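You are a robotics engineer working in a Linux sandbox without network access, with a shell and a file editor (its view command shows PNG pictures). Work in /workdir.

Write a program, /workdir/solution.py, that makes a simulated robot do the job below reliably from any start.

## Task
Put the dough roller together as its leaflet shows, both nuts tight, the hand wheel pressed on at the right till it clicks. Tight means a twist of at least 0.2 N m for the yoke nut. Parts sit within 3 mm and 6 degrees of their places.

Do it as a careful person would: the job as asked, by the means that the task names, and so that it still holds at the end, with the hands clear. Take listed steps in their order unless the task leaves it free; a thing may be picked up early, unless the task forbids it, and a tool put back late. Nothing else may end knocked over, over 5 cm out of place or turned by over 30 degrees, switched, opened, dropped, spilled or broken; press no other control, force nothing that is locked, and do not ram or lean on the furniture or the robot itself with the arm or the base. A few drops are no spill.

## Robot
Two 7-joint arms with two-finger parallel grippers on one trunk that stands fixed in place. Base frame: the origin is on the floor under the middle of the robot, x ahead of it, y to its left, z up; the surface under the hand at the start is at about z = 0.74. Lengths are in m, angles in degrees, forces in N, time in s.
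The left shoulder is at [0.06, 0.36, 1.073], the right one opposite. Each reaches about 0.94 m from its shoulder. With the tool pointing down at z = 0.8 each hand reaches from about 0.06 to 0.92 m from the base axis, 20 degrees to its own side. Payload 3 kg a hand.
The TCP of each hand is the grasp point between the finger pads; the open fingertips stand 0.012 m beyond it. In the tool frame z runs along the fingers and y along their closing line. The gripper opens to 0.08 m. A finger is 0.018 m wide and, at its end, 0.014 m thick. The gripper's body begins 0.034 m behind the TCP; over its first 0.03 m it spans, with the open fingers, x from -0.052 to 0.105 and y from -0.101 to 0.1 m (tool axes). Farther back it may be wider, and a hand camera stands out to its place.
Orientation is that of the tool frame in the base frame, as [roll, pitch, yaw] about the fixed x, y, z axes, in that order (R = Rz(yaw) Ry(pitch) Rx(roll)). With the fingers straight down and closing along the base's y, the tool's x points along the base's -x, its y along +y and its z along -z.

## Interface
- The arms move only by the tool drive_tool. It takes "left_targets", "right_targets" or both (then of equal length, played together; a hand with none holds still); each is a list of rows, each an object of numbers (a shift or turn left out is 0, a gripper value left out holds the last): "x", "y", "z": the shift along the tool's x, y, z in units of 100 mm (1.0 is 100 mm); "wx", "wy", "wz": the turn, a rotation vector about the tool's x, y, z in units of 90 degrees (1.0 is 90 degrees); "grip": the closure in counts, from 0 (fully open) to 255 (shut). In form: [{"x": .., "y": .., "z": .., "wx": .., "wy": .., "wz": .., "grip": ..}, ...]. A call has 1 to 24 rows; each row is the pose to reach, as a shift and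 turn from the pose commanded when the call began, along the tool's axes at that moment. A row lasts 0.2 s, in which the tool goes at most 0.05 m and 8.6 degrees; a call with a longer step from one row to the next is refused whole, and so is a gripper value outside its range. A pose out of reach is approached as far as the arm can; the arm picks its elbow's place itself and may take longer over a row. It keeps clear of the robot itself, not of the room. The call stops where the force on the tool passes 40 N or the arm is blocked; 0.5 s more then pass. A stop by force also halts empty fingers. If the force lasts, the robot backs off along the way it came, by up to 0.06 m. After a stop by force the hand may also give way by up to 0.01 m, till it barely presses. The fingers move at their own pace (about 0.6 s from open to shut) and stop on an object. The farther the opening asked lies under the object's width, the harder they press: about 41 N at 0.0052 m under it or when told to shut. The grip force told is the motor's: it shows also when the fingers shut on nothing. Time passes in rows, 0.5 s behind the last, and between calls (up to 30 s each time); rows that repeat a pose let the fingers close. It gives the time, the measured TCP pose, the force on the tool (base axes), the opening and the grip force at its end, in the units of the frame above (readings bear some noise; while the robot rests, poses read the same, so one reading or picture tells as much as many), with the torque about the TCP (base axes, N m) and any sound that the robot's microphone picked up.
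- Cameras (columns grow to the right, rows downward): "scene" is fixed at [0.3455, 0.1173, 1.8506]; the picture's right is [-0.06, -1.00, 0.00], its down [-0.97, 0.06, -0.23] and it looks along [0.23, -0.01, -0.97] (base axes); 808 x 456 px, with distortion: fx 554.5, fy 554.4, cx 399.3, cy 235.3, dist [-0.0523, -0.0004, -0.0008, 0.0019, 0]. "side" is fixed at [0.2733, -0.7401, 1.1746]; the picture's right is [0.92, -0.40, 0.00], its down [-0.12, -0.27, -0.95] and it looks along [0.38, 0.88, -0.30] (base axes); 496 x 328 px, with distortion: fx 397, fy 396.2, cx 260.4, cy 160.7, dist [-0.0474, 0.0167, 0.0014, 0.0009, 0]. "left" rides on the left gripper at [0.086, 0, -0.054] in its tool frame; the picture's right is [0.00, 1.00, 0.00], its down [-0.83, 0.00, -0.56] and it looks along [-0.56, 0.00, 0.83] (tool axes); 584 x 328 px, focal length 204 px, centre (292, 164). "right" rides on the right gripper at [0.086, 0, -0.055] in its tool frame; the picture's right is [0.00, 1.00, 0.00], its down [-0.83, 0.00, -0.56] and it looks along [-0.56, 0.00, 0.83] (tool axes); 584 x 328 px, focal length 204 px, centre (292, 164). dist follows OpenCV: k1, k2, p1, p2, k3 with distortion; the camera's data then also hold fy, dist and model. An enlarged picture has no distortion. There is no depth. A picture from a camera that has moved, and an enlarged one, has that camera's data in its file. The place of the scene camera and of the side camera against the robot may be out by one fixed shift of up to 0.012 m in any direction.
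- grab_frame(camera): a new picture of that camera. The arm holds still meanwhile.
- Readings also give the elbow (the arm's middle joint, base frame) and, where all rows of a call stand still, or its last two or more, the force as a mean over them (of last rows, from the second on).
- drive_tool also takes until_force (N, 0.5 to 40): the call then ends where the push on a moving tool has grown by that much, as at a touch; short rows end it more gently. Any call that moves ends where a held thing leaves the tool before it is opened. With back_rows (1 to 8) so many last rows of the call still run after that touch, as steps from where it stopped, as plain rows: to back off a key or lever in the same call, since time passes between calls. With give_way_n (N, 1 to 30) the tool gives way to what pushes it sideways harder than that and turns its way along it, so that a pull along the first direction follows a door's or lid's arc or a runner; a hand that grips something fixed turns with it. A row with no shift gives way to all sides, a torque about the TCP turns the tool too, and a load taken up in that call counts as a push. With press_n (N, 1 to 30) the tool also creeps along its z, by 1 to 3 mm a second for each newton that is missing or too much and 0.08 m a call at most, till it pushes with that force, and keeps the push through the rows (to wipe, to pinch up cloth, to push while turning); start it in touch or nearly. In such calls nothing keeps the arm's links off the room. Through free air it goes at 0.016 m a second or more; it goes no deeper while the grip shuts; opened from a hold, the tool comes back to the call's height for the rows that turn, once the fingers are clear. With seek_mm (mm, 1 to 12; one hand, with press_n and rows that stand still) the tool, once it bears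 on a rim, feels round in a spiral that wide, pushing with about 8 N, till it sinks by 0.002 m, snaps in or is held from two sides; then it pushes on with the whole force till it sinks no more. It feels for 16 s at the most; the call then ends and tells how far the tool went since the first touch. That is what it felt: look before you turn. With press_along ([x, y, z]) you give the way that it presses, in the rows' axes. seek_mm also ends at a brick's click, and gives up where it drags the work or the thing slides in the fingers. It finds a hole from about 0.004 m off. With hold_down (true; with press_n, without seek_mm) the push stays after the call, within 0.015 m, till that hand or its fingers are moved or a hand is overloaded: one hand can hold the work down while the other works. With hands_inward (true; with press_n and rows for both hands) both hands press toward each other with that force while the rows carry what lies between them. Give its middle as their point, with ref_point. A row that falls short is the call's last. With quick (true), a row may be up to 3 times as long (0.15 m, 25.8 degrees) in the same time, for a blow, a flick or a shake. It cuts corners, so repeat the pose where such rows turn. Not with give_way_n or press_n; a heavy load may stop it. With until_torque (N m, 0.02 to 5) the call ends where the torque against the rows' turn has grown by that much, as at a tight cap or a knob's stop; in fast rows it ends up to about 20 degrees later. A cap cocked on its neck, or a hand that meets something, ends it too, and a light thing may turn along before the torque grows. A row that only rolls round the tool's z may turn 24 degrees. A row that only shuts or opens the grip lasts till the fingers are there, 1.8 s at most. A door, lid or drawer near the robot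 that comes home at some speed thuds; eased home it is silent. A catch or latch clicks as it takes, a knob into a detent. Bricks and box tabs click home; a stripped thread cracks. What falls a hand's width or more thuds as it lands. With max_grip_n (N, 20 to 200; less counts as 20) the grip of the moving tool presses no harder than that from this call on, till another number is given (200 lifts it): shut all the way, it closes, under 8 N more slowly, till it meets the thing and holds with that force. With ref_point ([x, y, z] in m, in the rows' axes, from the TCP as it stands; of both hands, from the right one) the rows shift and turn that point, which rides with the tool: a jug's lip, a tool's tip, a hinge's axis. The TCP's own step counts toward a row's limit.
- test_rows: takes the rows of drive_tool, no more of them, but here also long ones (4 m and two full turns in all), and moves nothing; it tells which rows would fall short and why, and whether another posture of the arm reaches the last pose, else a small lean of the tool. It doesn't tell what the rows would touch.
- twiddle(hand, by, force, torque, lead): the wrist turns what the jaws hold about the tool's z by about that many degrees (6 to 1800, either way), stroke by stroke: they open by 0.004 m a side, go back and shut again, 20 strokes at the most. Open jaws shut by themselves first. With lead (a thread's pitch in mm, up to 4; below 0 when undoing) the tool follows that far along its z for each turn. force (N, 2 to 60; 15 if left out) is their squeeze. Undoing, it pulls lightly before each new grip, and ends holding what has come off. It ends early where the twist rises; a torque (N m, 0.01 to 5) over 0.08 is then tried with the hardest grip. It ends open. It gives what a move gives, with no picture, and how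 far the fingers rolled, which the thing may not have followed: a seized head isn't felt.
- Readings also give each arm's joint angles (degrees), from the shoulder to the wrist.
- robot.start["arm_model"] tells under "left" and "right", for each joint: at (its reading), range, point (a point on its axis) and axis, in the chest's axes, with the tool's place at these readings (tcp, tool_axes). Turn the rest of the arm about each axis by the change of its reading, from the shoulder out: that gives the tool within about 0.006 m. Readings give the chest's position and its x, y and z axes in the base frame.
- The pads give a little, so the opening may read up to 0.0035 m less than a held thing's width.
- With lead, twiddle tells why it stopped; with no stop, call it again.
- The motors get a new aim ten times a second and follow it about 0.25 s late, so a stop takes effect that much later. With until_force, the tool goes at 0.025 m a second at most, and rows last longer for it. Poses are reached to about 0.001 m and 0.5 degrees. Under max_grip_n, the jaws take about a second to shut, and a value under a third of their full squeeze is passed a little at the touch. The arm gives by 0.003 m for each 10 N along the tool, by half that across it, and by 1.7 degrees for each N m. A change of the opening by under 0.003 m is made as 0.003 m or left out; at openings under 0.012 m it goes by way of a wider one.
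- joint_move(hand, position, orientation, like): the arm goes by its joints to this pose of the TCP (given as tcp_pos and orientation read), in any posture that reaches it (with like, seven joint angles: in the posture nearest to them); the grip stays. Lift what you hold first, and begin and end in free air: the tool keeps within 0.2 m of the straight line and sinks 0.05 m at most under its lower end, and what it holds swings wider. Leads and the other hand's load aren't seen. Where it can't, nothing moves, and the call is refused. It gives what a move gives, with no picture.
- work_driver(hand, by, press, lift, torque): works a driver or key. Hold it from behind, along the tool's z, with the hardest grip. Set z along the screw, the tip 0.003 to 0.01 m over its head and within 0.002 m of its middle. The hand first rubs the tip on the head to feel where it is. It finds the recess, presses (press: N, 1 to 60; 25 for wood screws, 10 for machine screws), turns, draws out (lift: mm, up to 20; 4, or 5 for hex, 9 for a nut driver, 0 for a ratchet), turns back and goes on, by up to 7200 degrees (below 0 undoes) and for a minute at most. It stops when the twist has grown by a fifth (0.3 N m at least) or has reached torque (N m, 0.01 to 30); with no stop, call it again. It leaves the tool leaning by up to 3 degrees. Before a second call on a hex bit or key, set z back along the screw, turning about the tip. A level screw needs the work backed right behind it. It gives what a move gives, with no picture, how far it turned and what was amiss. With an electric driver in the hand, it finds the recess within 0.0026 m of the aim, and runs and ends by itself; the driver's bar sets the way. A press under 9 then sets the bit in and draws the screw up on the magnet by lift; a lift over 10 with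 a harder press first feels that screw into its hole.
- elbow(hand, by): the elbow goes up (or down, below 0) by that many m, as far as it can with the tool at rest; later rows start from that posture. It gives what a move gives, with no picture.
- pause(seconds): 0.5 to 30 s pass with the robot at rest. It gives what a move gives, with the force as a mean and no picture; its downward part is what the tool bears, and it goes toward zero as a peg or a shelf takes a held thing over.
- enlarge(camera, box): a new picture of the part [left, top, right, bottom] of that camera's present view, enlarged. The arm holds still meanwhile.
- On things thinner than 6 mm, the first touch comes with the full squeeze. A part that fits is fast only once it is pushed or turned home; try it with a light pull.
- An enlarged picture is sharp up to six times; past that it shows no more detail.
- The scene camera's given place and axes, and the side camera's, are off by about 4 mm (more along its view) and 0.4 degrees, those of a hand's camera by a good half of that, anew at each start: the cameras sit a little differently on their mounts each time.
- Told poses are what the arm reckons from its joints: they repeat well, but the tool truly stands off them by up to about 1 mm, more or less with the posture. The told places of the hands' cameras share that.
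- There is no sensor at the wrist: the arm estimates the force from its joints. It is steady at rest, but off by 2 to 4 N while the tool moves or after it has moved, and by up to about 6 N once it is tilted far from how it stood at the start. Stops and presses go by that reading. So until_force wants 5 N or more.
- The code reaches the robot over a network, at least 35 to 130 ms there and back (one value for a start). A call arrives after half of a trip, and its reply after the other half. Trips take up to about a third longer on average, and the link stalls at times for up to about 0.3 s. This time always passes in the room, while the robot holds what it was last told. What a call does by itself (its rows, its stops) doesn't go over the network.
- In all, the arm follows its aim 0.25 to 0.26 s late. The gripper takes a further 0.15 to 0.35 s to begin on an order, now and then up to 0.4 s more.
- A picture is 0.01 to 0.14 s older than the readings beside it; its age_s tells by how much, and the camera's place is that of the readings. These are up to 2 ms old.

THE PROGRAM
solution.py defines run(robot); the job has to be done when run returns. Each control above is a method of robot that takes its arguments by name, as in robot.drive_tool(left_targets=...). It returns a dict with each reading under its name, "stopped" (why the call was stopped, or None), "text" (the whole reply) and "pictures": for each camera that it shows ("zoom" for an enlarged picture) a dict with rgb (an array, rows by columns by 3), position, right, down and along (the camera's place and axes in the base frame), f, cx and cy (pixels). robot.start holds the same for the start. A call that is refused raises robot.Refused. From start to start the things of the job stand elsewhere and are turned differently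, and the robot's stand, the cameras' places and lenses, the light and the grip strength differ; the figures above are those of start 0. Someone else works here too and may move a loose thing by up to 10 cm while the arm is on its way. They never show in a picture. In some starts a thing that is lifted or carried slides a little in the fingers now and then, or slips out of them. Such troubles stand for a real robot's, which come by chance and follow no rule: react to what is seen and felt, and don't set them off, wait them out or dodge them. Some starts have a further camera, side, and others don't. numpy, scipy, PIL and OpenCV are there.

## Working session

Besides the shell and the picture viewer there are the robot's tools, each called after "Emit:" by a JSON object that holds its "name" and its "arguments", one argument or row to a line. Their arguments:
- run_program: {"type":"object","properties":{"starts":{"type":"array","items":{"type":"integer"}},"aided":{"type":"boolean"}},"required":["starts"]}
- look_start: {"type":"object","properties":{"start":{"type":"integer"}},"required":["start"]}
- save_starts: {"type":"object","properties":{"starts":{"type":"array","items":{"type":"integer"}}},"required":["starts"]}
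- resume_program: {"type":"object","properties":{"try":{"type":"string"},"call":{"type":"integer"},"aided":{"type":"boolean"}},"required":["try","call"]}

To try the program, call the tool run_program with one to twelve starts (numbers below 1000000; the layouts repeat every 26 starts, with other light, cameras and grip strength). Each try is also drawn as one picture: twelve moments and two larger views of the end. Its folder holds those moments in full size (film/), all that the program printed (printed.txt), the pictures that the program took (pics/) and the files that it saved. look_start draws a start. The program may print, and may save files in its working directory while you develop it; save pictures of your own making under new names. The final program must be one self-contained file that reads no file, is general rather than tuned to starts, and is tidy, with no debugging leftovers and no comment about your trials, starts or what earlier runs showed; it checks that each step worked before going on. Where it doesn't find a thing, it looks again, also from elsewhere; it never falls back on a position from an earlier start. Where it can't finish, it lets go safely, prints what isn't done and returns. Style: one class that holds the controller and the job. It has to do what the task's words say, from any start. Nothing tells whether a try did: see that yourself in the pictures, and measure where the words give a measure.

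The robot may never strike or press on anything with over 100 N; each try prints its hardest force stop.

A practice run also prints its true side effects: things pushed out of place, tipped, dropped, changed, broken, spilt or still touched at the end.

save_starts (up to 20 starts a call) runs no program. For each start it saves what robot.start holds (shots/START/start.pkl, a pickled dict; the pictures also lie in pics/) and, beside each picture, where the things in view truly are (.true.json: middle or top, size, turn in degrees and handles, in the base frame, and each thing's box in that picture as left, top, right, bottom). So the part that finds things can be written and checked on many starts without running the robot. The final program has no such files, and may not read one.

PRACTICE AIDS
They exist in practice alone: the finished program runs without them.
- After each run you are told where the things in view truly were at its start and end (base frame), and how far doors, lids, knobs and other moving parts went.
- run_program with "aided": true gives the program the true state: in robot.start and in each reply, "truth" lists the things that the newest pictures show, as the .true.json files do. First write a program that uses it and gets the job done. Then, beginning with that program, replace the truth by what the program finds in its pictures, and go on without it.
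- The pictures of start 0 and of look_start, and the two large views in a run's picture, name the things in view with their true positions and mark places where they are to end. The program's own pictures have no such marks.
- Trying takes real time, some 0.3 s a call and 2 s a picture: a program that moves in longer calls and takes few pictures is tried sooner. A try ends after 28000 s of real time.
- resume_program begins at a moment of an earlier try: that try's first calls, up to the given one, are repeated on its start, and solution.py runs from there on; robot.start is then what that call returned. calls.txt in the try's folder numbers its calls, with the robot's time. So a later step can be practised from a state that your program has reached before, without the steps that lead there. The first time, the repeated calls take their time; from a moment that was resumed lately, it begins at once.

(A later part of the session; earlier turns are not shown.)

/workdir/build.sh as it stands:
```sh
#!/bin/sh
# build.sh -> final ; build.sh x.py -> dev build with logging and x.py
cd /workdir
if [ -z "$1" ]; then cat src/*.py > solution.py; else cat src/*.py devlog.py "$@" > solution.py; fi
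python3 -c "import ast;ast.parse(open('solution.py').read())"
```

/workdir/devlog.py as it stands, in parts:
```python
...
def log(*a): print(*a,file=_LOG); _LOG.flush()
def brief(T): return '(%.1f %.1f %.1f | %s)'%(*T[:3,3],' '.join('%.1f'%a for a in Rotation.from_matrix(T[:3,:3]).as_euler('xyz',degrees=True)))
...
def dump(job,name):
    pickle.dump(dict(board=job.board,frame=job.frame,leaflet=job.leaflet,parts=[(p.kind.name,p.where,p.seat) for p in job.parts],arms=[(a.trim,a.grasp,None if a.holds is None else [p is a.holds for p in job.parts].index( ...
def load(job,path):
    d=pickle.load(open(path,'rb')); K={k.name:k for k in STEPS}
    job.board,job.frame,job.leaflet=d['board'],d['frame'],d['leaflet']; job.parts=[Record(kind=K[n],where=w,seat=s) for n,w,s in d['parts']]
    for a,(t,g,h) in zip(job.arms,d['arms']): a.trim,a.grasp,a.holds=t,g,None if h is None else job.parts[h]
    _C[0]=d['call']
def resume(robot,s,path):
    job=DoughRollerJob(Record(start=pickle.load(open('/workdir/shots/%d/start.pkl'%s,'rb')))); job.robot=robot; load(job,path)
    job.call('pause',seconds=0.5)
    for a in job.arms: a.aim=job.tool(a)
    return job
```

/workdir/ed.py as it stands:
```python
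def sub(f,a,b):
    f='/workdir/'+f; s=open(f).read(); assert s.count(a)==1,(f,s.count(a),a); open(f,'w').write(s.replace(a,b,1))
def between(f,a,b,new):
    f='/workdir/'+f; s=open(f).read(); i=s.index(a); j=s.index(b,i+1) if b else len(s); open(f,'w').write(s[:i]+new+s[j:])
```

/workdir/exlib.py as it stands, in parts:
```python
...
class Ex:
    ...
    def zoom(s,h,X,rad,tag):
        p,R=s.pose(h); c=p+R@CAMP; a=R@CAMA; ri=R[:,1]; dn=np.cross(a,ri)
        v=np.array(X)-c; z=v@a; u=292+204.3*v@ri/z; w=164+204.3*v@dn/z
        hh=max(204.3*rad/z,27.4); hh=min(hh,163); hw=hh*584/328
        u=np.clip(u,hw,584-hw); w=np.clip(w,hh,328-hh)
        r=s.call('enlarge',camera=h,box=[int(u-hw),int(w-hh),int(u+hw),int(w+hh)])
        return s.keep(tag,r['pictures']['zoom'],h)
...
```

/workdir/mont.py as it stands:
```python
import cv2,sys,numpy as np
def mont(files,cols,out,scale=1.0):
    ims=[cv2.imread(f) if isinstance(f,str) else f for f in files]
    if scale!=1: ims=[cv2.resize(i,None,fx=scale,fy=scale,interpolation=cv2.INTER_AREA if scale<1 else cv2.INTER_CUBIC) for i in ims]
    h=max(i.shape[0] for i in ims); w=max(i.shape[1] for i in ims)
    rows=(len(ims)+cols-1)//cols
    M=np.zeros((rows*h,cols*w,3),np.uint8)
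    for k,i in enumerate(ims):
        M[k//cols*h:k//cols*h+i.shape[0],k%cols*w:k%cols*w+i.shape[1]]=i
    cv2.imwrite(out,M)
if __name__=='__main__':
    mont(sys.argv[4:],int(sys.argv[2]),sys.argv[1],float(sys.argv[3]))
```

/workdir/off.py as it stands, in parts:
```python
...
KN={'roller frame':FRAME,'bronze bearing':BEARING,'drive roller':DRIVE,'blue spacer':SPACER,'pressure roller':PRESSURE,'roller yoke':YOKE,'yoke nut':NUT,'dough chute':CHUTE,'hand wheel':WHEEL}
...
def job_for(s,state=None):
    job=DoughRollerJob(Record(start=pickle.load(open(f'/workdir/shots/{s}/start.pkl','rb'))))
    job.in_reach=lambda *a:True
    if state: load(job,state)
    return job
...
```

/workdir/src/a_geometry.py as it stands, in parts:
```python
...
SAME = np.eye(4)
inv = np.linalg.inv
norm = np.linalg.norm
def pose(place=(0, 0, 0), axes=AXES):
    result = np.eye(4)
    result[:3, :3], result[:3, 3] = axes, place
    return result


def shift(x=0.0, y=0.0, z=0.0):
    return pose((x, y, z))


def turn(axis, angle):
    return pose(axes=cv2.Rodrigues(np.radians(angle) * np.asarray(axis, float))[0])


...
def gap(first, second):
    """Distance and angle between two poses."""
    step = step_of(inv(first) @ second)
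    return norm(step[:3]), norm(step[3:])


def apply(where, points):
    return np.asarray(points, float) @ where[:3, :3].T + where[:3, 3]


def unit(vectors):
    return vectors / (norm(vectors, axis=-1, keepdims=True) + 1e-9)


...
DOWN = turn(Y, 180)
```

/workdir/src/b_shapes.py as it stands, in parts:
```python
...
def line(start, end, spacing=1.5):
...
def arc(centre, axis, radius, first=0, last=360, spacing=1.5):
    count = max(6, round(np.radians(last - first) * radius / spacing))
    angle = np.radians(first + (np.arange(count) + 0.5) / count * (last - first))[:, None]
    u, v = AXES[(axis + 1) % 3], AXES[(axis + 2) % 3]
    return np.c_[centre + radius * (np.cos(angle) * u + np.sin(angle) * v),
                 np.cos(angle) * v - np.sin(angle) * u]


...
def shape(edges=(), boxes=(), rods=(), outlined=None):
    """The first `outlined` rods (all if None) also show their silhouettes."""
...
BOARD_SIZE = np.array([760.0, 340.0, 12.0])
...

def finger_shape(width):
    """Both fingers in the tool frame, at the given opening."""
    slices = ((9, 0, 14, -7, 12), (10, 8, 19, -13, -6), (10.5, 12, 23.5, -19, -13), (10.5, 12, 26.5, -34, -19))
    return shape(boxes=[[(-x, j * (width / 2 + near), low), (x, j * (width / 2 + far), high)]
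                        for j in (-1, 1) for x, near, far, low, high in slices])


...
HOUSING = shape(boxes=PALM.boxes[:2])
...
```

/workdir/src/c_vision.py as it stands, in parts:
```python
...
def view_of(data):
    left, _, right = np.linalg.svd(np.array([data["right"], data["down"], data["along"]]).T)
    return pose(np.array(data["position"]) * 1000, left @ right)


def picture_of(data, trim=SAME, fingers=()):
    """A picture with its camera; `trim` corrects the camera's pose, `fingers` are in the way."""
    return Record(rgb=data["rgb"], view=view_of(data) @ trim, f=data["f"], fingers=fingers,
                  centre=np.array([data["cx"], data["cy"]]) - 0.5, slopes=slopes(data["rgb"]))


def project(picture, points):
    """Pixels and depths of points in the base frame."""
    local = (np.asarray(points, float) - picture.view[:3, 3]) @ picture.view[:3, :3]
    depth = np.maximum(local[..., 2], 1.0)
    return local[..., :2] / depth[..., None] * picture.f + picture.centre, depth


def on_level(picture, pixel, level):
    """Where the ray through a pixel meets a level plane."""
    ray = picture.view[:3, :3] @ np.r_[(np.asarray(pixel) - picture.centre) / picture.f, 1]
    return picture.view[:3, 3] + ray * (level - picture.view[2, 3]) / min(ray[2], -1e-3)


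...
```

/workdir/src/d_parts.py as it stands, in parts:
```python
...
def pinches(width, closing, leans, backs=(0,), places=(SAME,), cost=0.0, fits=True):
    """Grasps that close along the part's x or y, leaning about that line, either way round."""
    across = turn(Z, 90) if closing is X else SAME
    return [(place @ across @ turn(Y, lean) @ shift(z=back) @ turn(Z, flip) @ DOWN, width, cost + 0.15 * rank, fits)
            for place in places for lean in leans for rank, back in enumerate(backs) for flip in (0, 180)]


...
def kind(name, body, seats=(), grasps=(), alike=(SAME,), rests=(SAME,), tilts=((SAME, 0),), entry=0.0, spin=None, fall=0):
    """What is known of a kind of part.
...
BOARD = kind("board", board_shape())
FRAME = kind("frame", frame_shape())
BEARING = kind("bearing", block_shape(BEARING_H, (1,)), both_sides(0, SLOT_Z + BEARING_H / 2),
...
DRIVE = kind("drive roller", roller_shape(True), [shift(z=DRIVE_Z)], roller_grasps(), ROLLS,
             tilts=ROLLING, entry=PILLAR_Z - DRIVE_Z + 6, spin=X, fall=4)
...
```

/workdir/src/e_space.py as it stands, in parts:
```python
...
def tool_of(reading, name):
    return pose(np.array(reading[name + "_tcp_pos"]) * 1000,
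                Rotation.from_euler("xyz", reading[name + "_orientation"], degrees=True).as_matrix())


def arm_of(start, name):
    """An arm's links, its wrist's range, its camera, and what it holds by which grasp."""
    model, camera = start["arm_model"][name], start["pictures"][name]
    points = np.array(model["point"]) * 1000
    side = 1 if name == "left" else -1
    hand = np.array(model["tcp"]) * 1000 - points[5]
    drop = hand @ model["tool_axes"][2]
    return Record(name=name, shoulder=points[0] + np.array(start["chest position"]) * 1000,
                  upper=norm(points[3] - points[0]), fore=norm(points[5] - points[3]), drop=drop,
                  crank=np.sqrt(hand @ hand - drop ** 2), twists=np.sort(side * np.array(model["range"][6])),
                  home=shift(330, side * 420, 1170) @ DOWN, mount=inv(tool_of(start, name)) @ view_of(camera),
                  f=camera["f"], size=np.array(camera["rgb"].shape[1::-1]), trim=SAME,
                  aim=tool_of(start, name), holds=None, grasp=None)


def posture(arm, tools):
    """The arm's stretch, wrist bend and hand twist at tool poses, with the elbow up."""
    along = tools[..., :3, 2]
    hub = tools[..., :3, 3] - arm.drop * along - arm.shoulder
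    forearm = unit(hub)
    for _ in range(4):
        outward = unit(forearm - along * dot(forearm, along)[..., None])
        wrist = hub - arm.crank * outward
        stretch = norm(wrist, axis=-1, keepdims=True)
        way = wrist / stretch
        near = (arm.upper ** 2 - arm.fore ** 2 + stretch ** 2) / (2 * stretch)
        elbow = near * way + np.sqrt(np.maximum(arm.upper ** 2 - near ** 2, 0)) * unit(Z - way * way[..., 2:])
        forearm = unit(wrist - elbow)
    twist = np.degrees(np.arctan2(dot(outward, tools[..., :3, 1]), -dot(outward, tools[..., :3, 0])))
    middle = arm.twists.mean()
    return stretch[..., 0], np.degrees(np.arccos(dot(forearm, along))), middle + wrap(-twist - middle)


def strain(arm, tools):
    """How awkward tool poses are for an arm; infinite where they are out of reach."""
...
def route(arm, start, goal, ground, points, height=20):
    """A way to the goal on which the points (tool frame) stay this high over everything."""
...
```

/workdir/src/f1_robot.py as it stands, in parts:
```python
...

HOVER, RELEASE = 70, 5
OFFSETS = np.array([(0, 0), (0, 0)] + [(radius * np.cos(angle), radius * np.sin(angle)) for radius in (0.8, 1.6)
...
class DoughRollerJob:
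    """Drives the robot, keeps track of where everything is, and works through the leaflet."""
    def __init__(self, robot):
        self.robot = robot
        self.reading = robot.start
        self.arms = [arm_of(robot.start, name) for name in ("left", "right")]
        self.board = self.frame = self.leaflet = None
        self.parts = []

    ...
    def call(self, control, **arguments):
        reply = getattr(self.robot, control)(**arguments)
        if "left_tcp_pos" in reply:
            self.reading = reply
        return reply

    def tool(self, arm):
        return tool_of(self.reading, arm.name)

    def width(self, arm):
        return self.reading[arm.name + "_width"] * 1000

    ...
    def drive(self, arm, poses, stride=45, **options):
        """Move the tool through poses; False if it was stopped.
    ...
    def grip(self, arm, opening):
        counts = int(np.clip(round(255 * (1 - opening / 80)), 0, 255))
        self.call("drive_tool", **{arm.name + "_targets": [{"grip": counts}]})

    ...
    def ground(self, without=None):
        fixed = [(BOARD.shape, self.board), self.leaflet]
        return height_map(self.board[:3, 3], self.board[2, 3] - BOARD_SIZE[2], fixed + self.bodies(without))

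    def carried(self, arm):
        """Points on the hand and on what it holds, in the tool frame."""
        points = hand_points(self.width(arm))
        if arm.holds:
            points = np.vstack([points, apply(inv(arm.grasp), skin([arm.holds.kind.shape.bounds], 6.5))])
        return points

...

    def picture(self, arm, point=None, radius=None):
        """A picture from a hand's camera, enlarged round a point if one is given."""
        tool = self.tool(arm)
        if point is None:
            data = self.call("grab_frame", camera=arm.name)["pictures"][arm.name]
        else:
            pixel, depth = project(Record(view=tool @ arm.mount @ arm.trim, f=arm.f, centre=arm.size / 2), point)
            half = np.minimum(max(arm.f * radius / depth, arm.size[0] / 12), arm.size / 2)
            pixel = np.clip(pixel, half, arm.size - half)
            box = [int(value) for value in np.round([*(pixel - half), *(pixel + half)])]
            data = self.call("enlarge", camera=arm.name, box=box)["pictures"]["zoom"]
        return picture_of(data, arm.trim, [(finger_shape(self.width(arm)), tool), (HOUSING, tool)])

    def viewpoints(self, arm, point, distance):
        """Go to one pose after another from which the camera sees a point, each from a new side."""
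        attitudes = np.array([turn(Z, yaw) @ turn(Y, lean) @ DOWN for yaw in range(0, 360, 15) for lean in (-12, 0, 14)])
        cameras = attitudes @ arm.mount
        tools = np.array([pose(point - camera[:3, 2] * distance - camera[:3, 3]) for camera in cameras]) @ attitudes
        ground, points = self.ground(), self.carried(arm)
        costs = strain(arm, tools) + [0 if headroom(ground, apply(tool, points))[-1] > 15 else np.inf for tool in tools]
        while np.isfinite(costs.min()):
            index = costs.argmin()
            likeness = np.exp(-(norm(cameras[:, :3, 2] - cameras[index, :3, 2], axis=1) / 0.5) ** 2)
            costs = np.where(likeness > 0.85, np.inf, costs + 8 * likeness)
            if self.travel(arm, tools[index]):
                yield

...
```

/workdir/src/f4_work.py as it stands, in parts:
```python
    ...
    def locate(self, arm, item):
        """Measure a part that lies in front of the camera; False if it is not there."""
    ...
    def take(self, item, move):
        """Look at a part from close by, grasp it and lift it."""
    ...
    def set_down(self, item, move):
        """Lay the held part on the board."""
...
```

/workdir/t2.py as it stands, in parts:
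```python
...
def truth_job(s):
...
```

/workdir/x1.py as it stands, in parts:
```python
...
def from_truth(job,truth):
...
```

View /workdir/v/m.png

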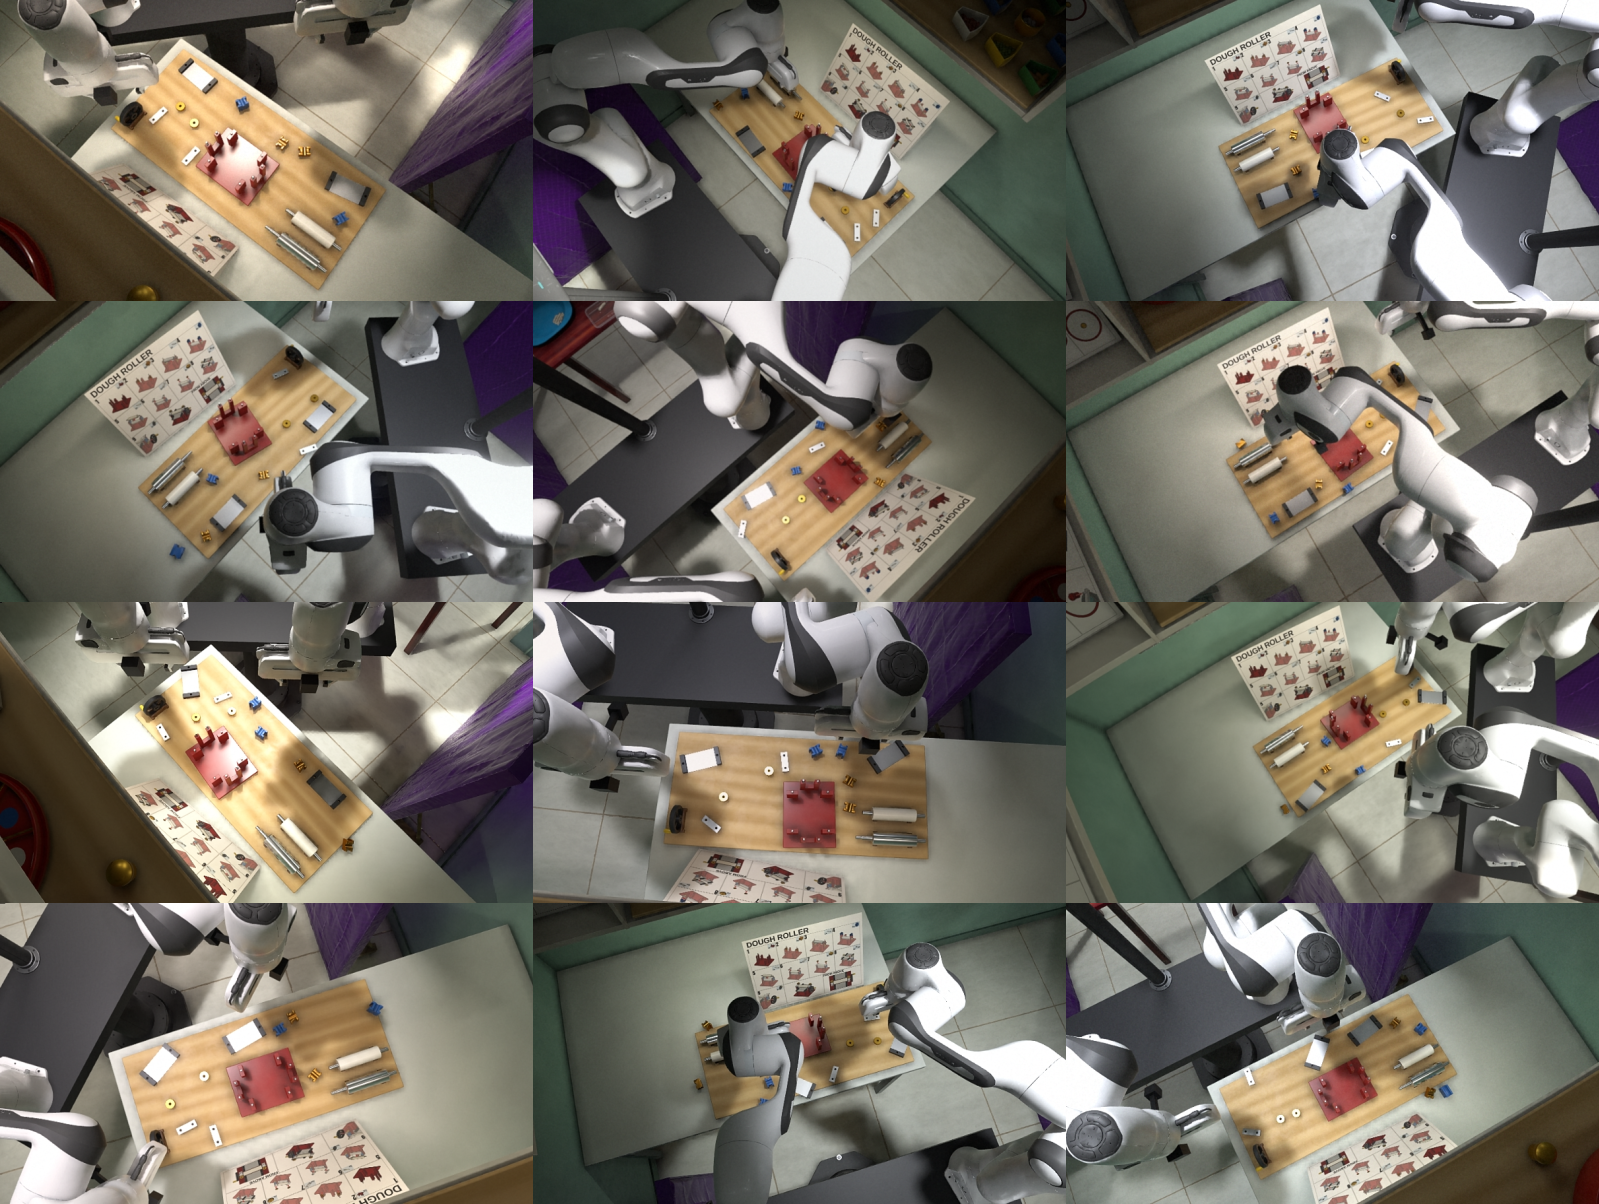

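```bash
cd /workdir; cat > t4.py <<'E'
from t2 import *
for s in range(13):
    job=truth_job(s); b=inv(job.board); seen={}
    for f in glob.glob(f'shots/{s}/pics/*.true.json'):
        for t in json.load(open(f))['things']: seen[(t['name'],tuple(t['centre']))]=t
    print(s,[(t['name'].split()[1],*apply(b,np.array(t['centre'])*1000).round().astype(int).tolist(),'t%d'%t['tilt']) for t in seen.values() if t['name'] in KN and (t['tilt']>1 or abs(t['foot_top_z'][0]-0.752)>0.0025)])
E
python3 t4.py
```

```text
0 [('roller', -266, 120, 20, 't90'), ('roller', -275, 50, 20, 't90'), ('bearing', -317, 199, 0, 't90'), ('wheel', 346, 101, 40, 't90')]
1 [('roller', -266, 120, 20, 't90'), ('roller', -275, 50, 20, 't90'), ('wheel', 347, 101, 40, 't90')]
2 [('roller', -266, 120, 20, 't90'), ('roller', -275, 50, 20, 't90'), ('wheel', 346, 101, 40, 't90')]
3 [('roller', -266, 120, 20, 't90'), ('roller', -274, 49, 20, 't90'), ('wheel', 346, 100, 40, 't90')]
4 [('roller', -266, 120, 20, 't90'), ('roller', -275, 50, 20, 't90'), ('spacer', -429, -80, 0, 't90'), ('wheel', 347, 101, 40, 't90')]
5 [('roller', -266, 120, 20, 't90'), ('roller', -275, 50, 20, 't90'), ('wheel', 346, 101, 40, 't90')]
6 [('roller', -266, 120, 20, 't90'), ('roller', -275, 50, 20, 't90'), ('bearing', -302, 191, 0, 't90'), ('wheel', 346, 103, 40, 't90')]
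7 [('roller', -266, 120, 20, 't90'), ('roller', -275, 50, 20, 't90'), ('bearing', -391, -42, 7, 't27'), ('wheel', 346, 100, 40, 't90')]
8 [('roller', -266, 120, 20, 't90'), ('roller', -275, 50, 20, 't90'), ('wheel', 346, 101, 40, 't90')]
9 [('roller', -266, 120, 20, 't90'), ('roller', -275, 50, 20, 't90'), ('bearing', -403, -115, 0, 't90'), ('wheel', 347, 101, 40, 't90')]
10 [('roller', -266, 120, 20, 't90'), ('roller', -275, 50, 20, 't90'), ('wheel', 347, 101, 40, 't90')]
11 [('roller', -266, 120, 20, 't90'), ('roller', -275, 50, 20, 't90'), ('bearing', -326, 181, 7, 't26'), ('bearing', -409, -27, 0, 't90'), ('wheel', 346, 101, 40, 't90')]
12 [('roller', -266, 120, 20, 't90'), ('roller', -275, 50, 20, 't90'), ('bearing', -257, 180, 7, 't27'), ('spacer', -308, 201, 5, 't90'), ('wheel', 346, 101, 40, 't90')]
```

```bash
cd /workdir; python3 - <<'E'
import json,glob
for f in sorted(glob.glob('runs/015_start2/pics/*zoom.json'))[:14]:
    d=json.load(open(f)); print(f[-13:],{k:(round(v,1) if isinstance(v,float) else v) for k,v in d.items() if k not in('position','right','down','along')})
from t2 import *
print([truth_job(s).board[2,3] for s in range(13)])
E
cat > x4.py <<'E'
def run(robot):
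    job=resume(robot,2,'/workdir/runs/011_start2/state074.pkl'); arm=job.arms[0]
    for box in ([0,0,808,456],[300,150,435,226],[300,150,376,226],[300,150,500,180],[0,0,135,76]):
        d=job.call('enlarge',camera='scene',box=box)['pictures']['zoom']; log(box,d['rgb'].shape,{k:v for k,v in d.items() if k!='rgb'})
    item=[p for p in job.parts if p.kind is DRIVE][0]
    g=min((t[0] for t in pinches(36,Y,(20,),(8,),[shift(50)@turn(X,20)])),key=lambda t:strain(arm,item.where@t))
    move=Record(arm=arm,grasp=g,width=36,opening=44,cost=0,lift=0,seat=None); move.goal=move.lying=job.board@shift(170,120,18)
    move.goal=move.lying=job.board@shift(-170,-30,18)@turn(Z,90)
    log([ (p.kind.name,(inv(job.board)@p.where)[:2,3]) for p in job.parts if p.seat is None])
    g=min((t[0] for t in pinches(36,Y,(0,),(8,),[shift(20)@turn(X,12)])),key=lambda t:strain(arm,item.where@t)); move.grasp=g
    if job.take(item,move):
        job.set_down(item,move)
        for k in range(3): job.call('pause',seconds=6); job.locate(arm,item)
E
./build.sh x4.py
```

```text
091_zoom.json {'f': 644.5, 'cx': 298.3, 'cy': 135.6, 'age_s': 0.1}
097_zoom.json {'f': 204.3, 'cx': 292.0, 'cy': 164.0, 'age_s': 0.1}
105_zoom.json {'f': 204.3, 'cx': 292.0, 'cy': 164.0, 'age_s': 0.1}
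109_zoom.json {'f': 204.3, 'cx': 292.0, 'cy': 164.0, 'age_s': 0.1}
110_zoom.json {'f': 638.3, 'cx': 299.8, 'cy': 84.3, 'age_s': 0.1}
115_zoom.json {'f': 204.3, 'cx': 292.0, 'cy': 164.0, 'age_s': 0.1}
119_zoom.json {'f': 204.3, 'cx': 292.0, 'cy': 164.0, 'age_s': 0.1}
127_zoom.json {'f': 204.3, 'cx': 292.0, 'cy': 164.0, 'age_s': 0.1}
131_zoom.json {'f': 204.3, 'cx': 292.0, 'cy': 164.0, 'age_s': 0.1}
135_zoom.json {'f': 204.3, 'cx': 292.0, 'cy': 164.0, 'age_s': 0.1}
140_zoom.json {'f': 204.3, 'cx': 292.0, 'cy': 164.0, 'age_s': 0.1}
148_zoom.json {'f': 204.3, 'cx': 292.0, 'cy': 164.0, 'age_s': 0.1}
151_zoom.json {'f': 204.3, 'cx': 292.0, 'cy': 164.0, 'age_s': 0.1}
156_zoom.json {'f': 204.3, 'cx': 292.0, 'cy': 164.0, 'age_s': 0.1}
[np.float64(752.0), np.float64(752.0), np.float64(752.0), np.float64(752.0), np.float64(752.0), np.float64(752.0), np.float64(752.0), np.float64(752.0), np.float64(752.0), np.float64(752.0), np.float64(752.0), np.float64(752.0), np.float64(752.0)]
```

Emit:
{"name": "resume_program", "arguments": {
  "try": "011_start2",
  "call": 74
}}

```text
start 2: the program ran to its end; ended at 150 s after 27 calls; force stops 0; side effects: none; picture: runs/016_start2/film.png
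truly, at the start (base frame, m): roller frame middle [0.531, 0.069, 0.818], turned -3.0 degrees; drive roller middle [0.665, 0.336, 0.772], turned 0.0 degrees; pressure roller middle [0.595, 0.345, 0.772], turned 0.0 degrees; bronze bearing middle [0.616, 0.196, 0.763], turned 28.0 degrees; blue spacer middle [0.523, 0.403, 0.77], turned -27.0 degrees; roller yoke middle [0.553, -0.271, 0.758], turned 132.0 degrees; dough chute middle [0.413, 0.24, 0.759], turned 85.0 degrees; bronze bearing middle [0.415, 0.439, 0.763], turned 0.0 degrees; blue spacer middle [0.396, 0.013, 0.77], turned -137.0 degrees; roller yoke middle [0.47, -0.262, 0.758], turned -44.0 degrees; dough chute middle [0.389, -0.202, 0.759], turned -92.0 degrees; yoke nut middle [0.518, -0.091, 0.759], turned 103.0 degrees; yoke nut middle [0.493, -0.18, 0.759], turned 111.0 degrees; hand wheel middle [0.646, -0.276, 0.792], turned 180.0 degrees; dough roller board middle [0.545, 0.07, 0.755], turned -90.0 degrees; roast peanut dish middle [0.852, -0.109, 1.389], turned -90.0 degrees
truly, at the end (base frame, m): roller frame middle [0.531, 0.069, 0.818], turned -3.0 degrees; drive roller middle [0.526, 0.242, 0.77], turned -90.0 degrees; pressure roller middle [0.595, 0.345, 0.772], turned 0.0 degrees; bronze bearing middle [0.605, 0.065, 0.808], turned -3.0 degrees; blue spacer middle [0.523, 0.403, 0.77], turned -27.0 degrees; roller yoke middle [0.553, -0.271, 0.758], turned 132.0 degrees; dough chute middle [0.413, 0.24, 0.759], turned 85.0 degrees; bronze bearing middle [0.456, 0.074, 0.808], turned 177.0 degrees; blue spacer middle [0.396, 0.013, 0.77], turned -137.0 degrees; roller yoke middle [0.47, -0.262, 0.758], turned -44.0 degrees; dough chute middle [0.389, -0.202, 0.759], turned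 -91.0 degrees; yoke nut middle [0.518, -0.091, 0.759], turned 103.0 degrees; yoke nut middle [0.493, -0.18, 0.759], turned 111.0 degrees; hand wheel middle [0.646, -0.276, 0.792], turned 180.0 degrees; dough roller board middle [0.545, 0.07, 0.755], turned -90.0 degrees; dough roller leaflet middle [0.863, 0.035, 0.873], turned -88.0 degrees
```

```bash
cd /workdir; cat runs/016_start2/log.txt | cut -c1-420 | grep -v "^      \.\|^>"
```

```text
[0, 0, 808, 456] (455, 808, 3) {'position': array([ 0.17, -0.29,  2.12]), 'right': array([ 0.74, -0.67,  0.  ]), 'down': array([-0.63, -0.7 , -0.35]), 'along': array([ 0.23,  0.26, -0.94]), 'f': 577.1, 'cx': 400.9, 'cy': 234.5, 'age_s': 0.131}
[300, 150, 435, 226] (455, 808, 3) {'position': array([ 0.17, -0.29,  2.12]), 'right': array([ 0.74, -0.67,  0.  ]), 'down': array([-0.63, -0.7 , -0.35]), 'along': array([ 0.23,  0.26, -0.94]), 'f': 3578.6, 'cx': 594.8, 'cy': 510.6, 'age_s': 0.124}
[300, 150, 376, 226] (455, 808, 3) {'position': array([ 0.17, -0.29,  2.12]), 'right': array([ 0.74, -0.67,  0.  ]), 'down': array([-0.63, -0.7 , -0.35]), 'along': array([ 0.23,  0.26, -0.94]), 'f': 3580.1, 'cx': 771.1, 'cy': 510.7, 'age_s': 0.108}
[300, 150, 500, 180] (455, 808, 3) {'position': array([ 0.17, -0.29,  2.12]), 'right': array([ 0.74, -0.67,  0.  ]), 'down': array([-0.63, -0.7 , -0.35]), 'along': array([ 0.23,  0.26, -0.94]), 'f': 2417.0, 'cx': 401.7, 'cy': 511.5, 'age_s': 0.124}
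[0, 0, 135, 76] (455, 808, 3) {'position': array([ 0.17, -0.29,  2.12]), 'right': array([ 0.74, -0.67,  0.  ]), 'down': array([-0.63, -0.7 , -0.35]), 'along': array([ 0.23,  0.26, -0.94]), 'f': 3317.1, 'cx': 2294.8, 'cy': 1349.1, 'age_s': 0.118}
[('drive roller', array([-275.,  120.])), ('pressure roller', array([-275.,   50.])), ('spacer', array([-333.,  -22.])), ('yoke', array([341.,   8.])), ('chute', array([-170., -132.])), ('spacer', array([  57., -149.])), ('yoke', array([332., -75.])), ('chute', array([ 272., -156.])), ('nut', array([161., -27.])), ('nut', array([250., -52.])), ('hand wheel', array([336., 101.]))]
 < travel True cpu 0.1 left (648.8 325.0 848.3 | 168.0 0.0 90.0)
    fit001 drive roller 0.65 (663.7 346.5 772.0 | -0.0 0.1 -90.0) d [-1.55 -1.28 -0.04 -0.    0.1   0.03] n3
 < locate True cpu 0.1 left <drive roller (663.7 346.5 772.0 | -0.0 0.1 -90.0)>
      feel left 0.5 [ 0.29 -0.35 -0.15]
< take True cpu 0.2
 < travel True cpu 0.1 left (534.3 238.3 798.0 | 168.0 0.0 179.9)
      ! 92 drive_tool left stopped in row 11 (left hand): the force on the tool changed by as much as was asked; the commanded pose now lies on the row's line, as far along as the tool got stopped in row 11 (left hand): the force on the tool changed by as much as was asked; the commanded pose now lies on the row's line, as far along as the tool got
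      feel left 1.9 [-0.27  0.09 -1.83]
 > let_go #92 t127 left 70
 < let_go None cpu 0.0
    fit002 drive roller 0.36 (515.9 240.2 770.0 | 0.0 -0.1 -0.2) d [ 0.85  0.24  0.   -0.   -0.08 -0.21] n3
 < locate True cpu 0.1 left <drive roller (515.9 240.2 770.0 | 0.0 -0.1 -0.2)>
< set_down True cpu 0.2
    fit003 drive roller 0.60 (515.5 243.3 769.9 | -0.0 -0.1 -0.1) d [-0.34  3.08 -0.08  0.   -0.02  0.08] n3
< locate True cpu 0.1 left <drive roller (515.5 243.3 769.9 | -0.0 -0.1 -0.1)>
    fit004 drive roller 0.60 (515.5 243.3 769.9 | -0.0 -0.1 -0.1) d [ 0.02 -0.   -0.07 -0.   -0.03 -0.  ] n3
< locate True cpu 0.1 left <drive roller (515.5 243.3 769.9 | -0.0 -0.1 -0.1)>
    fit005 drive roller 0.59 (515.5 243.3 769.8 | -0.0 -0.1 -0.1) d [-0.    0.01 -0.06 -0.   -0.02 -0.01] n3
< locate True cpu 0.1 left <drive roller (515.5 243.3 769.8 | -0.0 -0.1 -0.1)>
```

```bash
cd /workdir; python3 - <<'E'
from ed import *
import pickle
print([[round(pickle.load(open(f'shots/{s}/start.pkl','rb'))[h+'_tcp_pos'][2],2) for h in('left','right')] for s in range(13)])
between('src/e_space.py','def arm_of(start, name):','def posture(','''def camera_of(start, name):
    """A camera's lens and its pose on what it is mounted on; `trim` corrects that pose."""
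    data = start["pictures"][name]
    carrier = SAME if name == "scene" else tool_of(start, name)
    return Record(name=name, mount=inv(carrier) @ view_of(data), trim=SAME, f=data["f"],
                  centre=np.array([data["cx"], data["cy"]]), barrel=data.get("dist", [0])[0],
                  size=np.array(data["rgb"].shape[1::-1]))


def arm_of(start, name):
    """An arm's camera, its links, its wrist's range, and what it holds by which grasp."""
    model = start["arm_model"][name]
    points = np.array(model["point"]) * 1000
    side = 1 if name == "left" else -1
    hand = np.array(model["tcp"]) * 1000 - points[5]
    drop = hand @ model["tool_axes"][2]
    shoulder = points[0] + np.array(start["chest position"]) * 1000
    perches = [pose(shoulder + Z * 100) @ turn(Z, -side * angle) @ shift(275) @ DOWN for angle in range(-12, 85, 12)]
    return Record(**vars(camera_of(start, name)), shoulder=shoulder, perches=perches, home=perches[0],
                  upper=norm(points[3] - points[0]), fore=norm(points[5] - points[3]), drop=drop,
                  crank=np.sqrt(hand @ hand - drop ** 2), twists=np.sort(side * np.array(model["range"][6])),
                  aim=tool_of(start, name), holds=None, grasp=None)


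def shade(arm, tool, eye, points):
    """The share of the points that an arm with its tool upright hides from the eye."""
    wrist = tool[:3, 3] + Z * 260
    limbs = np.array([wrist - Z * 200, wrist - Z * 100, wrist, (wrist + arm.shoulder + Z * 330) / 2])
    return (norm(np.cross(limbs[:, None] - eye, unit(points - eye)), axis=2) < 115).any(0).mean()


''')
f='src/f1_robot.py'
sub(f,'''        self.board = self.frame = self.leaflet = None
''','''        self.scene = camera_of(robot.start, "scene")
        self.board = pose(on_level(picture_of(robot.start["pictures"]["scene"]), self.scene.centre, TABLE_Z + BOARD_SIZE[2]))
        self.frame, self.leaflet = self.board, (LEAFLET_ZONE, self.board)
''')
sub(f,"HOVER, RELEASE = 70, 5","TABLE_Z, HOVER, RELEASE = 740, 70, 5")
between(f,'    def picture(self, arm','    def viewpoints(','''    def picture(self, camera, point=None, radius=None):
        """A picture from the scene camera or from a hand's, enlarged round a point if one is given."""
        carrier = SAME if camera is self.scene else self.tool(camera)
        pixel = half = camera.size / 2
        if point is not None:
            local = apply(inv(carrier @ camera.mount @ camera.trim), point)
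            slant = local[:2] / max(local[2], 1)
            half = np.clip(camera.f * radius / max(local[2], 1), camera.size / 12, half)
            pixel = np.clip(camera.centre + camera.f * slant * (1 + camera.barrel * slant @ slant), half, camera.size - half)
        box = [int(value) for value in np.round([*(pixel - half), *(pixel + half)])]
        data = self.call("enlarge", camera=camera.name, box=box)["pictures"]["zoom"]
        fingers = [] if camera is self.scene else [(finger_shape(self.width(camera)), carrier), (HOUSING, carrier)]
        return picture_of(data, camera.trim, fingers)

    def clear_view(self, points):
        """Perch the hands where they hide least of these points from the scene camera."""
        for arm in self.arms:
            hiding = [shade(arm, tool, self.scene.mount[:3, 3], points) for tool in arm.perches]
            perch = arm.perches[np.argmin(hiding + 0.004 * np.arange(len(hiding)))]
            if gap(self.tool(arm), perch)[0] > 30:
                self.drive(arm, route(arm, self.tool(arm), perch, self.ground(), self.carried(arm)))

''')
sub('src/b_shapes.py','def finger_shape(width):','''def leaflet_shape(margin=0.0):
    """A leaning sheet with the origin in the middle of its foot; steps stand for it as an obstacle."""
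    points = [(-210, 0, 0), (210, 0, 0), (210, 193, 265), (-210, 193, 265)]
    steps = [[(-212 - margin, 193 * k / 16, 0), (212 + margin, 200 + margin, 265 * (k + 1) / 16)] for k in range(16)]
    return shape([line(a, b, 8) for a, b in zip(points, points[1:] + points[:1])], steps)


def finger_shape(width):''')
sub('src/d_parts.py','FRAME = kind(','LEAFLET_ZONE = leaflet_shape(80)\nFRAME = kind(')
E
cat > x5.py <<'E'
exec(open('/workdir/x1.py').read().split('def update')[0])
def run(robot):
    job=DoughRollerJob(robot); out={}
    disc=apply(job.board,np.vstack([arc((0,0,0),2,r,spacing=40)[:,:3] for r in (60,150,250)]))
    job.clear_view(disc); log([brief(job.tool(a)) for a in job.arms])
    r=job.call('enlarge',camera='scene',box=[0,0,808,456]); out['first']=r['pictures']['zoom']; out['look']=job.board
    truth=r['truth']+robot.start['truth']
    from_truth(job,truth)
    job.clear_view(apply(job.board,list(product(range(-420,421,60),range(-180,221,50),[0])))); log([brief(job.tool(a)) for a in job.arms])
    r=job.call('enlarge',camera='scene',box=[0,0,808,456]); out['wide']=r['pictures']['zoom']; out['truth']=truth+r['truth']
    pic=picture_of(out['wide']); px=project(pic,apply(job.board,list(product(range(-520,461,20),range(-240,301,20),[0]))))[0]
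    out['tiles']=[]
    for u in range(0,808-60,150):
        for v in range(0,456-30,84):
            u0,v0=min(u,808-162),min(v,456-91)
            if ((px>(u0,v0))&(px<(u0+162,v0+91))).all(1).any():
                d=job.call('enlarge',camera='scene',box=[u0,v0,u0+162,v0+91])['pictures']['zoom']; out['tiles'].append(dict(d,rgb=cv2.imencode('.jpg',d['rgb'],[cv2.IMWRITE_JPEG_QUALITY,96])[1]))
    out['start']={k:v for k,v in robot.start.items()}; out['cal']={}
    job.leaflet=(LEAFLET_ZONE,job.board@shift(0,178,-12))
    for arm in job.arms:
        middle=apply(job.frame,(0,0,65)); out['cal'][arm.name]=[]
        for _ in islice(job.viewpoints(arm,middle,290),4):
            p=job.picture(arm,middle,135); del p.slopes; out['cal'][arm.name].append(p)
        for w in (80,30):
            job.grip(arm,w); p=job.picture(arm,job.tool(arm)[:3,3],45); del p.slopes; p.width=job.width(arm); p.tool=job.tool(arm); out[arm.name+str(w)]=p
        job.grip(arm,80)
    pickle.dump(out,open('survey.pkl','wb'))
E
./build.sh x5.py
```

```text
[[1.15, 1.15], [1.16, 1.07], [1.15, 1.11], [1.08, 1.15], [1.08, 1.17], [1.1, 1.08], [1.15, 1.15], [1.14, 1.16], [1.11, 1.14], [1.14, 1.11], [1.13, 1.06], [1.07, 1.15], [1.11, 1.13]]
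```

Emit:
{"name": "run_program", "arguments": {
  "starts": [6],
  "aided": true
}}

```text
start 6: the program ran to its end; ended at 54 s after 60 calls; force stops 0; side effects: none; picture: runs/017_start6/film.png
truly, at the start (base frame, m): roller frame middle [0.413, 0.382, 0.818], turned 5.0 degrees; drive roller middle [0.562, 0.649, 0.772], turned 0.0 degrees; pressure roller middle [0.492, 0.658, 0.772], turned 1.0 degrees; bronze bearing middle [0.633, 0.685, 0.752], turned 10.0 degrees; blue spacer middle [0.326, 0.716, 0.77], turned -93.0 degrees; roller yoke middle [0.558, 0.13, 0.758], turned 22.0 degrees; dough chute middle [0.327, 0.612, 0.759], turned -90.0 degrees; bronze bearing middle [0.346, 0.52, 0.763], turned -123.0 degrees; blue spacer middle [0.277, 0.441, 0.77], turned 4.0 degrees; roller yoke middle [0.33, 0.237, 0.758], turned 25.0 degrees; dough chute middle [0.378, 0.041, 0.759], turned -49.0 degrees; yoke nut middle [0.441, 0.241, 0.759], turned 138.0 degrees; yoke nut middle [0.446, 0.174, 0.759], turned -110.0 degrees; hand wheel middle [0.545, 0.037, 0.792], turned -180.0 degrees; dough roller board middle [0.443, 0.383, 0.755], turned -90.0 degrees
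truly, at the end (base frame, m): roller frame middle [0.413, 0.382, 0.818], turned 5.0 degrees; drive roller middle [0.562, 0.649, 0.772], turned 0.0 degrees; pressure roller middle [0.492, 0.658, 0.772], turned 1.0 degrees; bronze bearing middle [0.633, 0.685, 0.752], turned 10.0 degrees; blue spacer middle [0.326, 0.716, 0.77], turned -93.0 degrees; roller yoke middle [0.558, 0.13, 0.758], turned 22.0 degrees; dough chute middle [0.327, 0.612, 0.759], turned -90.0 degrees; bronze bearing middle [0.346, 0.52, 0.763], turned -123.0 degrees; blue spacer middle [0.277, 0.441, 0.77], turned 4.0 degrees; roller yoke middle [0.33, 0.237, 0.758], turned 25.0 degrees; dough chute middle [0.378, 0.041, 0.759], turned -49.0 degrees; yoke nut middle [0.441, 0.241, 0.759], turned 138.0 degrees; yoke nut middle [0.446, 0.174, 0.759], turned -110.0 degrees; hand wheel middle [0.545, 0.037, 0.792], turned -180.0 degrees; dough roller board middle [0.443, 0.383, 0.755], turned -90.0 degrees; dough roller leaflet middle [0.754, 0.405, 0.873], turned -91.0 degrees
```

```bash
cd /workdir; cat runs/017_start6/log.txt | cut -c1-200 | head; python3 - <<'E'
import pickle,cv2
from mont import mont
d=pickle.load(open('runs/017_start6/survey.pkl','rb')); print(len(d['tiles']))
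mont([d['first']['rgb'][...,::-1],d['wide']['rgb'][...,::-1],cv2.imdecode(d['tiles'][7]['rgb'],1)[...,::-1],d['left30'].rgb[...,::-1]],2,'v/m.png',0.8)
E
```

```text
['(282.6 198.8 1172.9 | 180.0 0.1 144.1)', '(328.4 -417.2 1172.6 | 179.9 0.1 167.9)']
['(88.7 86.2 1172.7 | 179.9 0.2 96.0)', '(328.9 -417.0 1172.8 | -179.9 0.0 167.9)']
< travel True cpu 0.1 left (480.4 421.8 1002.1 | 180.0 0.0 30.0)
< travel True cpu 0.1 left (374.5 313.8 1002.1 | -180.0 0.0 -120.0)
< travel True cpu 0.1 left (382.5 492.9 981.8 | 180.0 12.0 105.0)
< travel True cpu 0.0 left (382.7 389.3 1015.6 | 180.0 -14.0 165.0)
      . 35 drive_tool {} (383.5 389.2 1015.5 | -179.9 -14.3 164.8) F [0.1, -1.1, 0.3] T [-0.16, 0.1, -0.02] w 80.1
      . 37 drive_tool {} (383.4 389.2 1015.5 | -179.9 -14.3 164.8) F [0.0, -1.2, 0.3] T [-0.14, 0.09, -0.03] w 30.4
      . 39 drive_tool {} (383.5 389.2 1015.5 | -179.9 -14.3 164.8) F [0.1, -1.1, 0.2] T [-0.16, 0.1, -0.02] w 80.1
< travel True cpu 0.1 right (302.8 351.9 981.8 | -180.0 12.0 -165.0)
16
```

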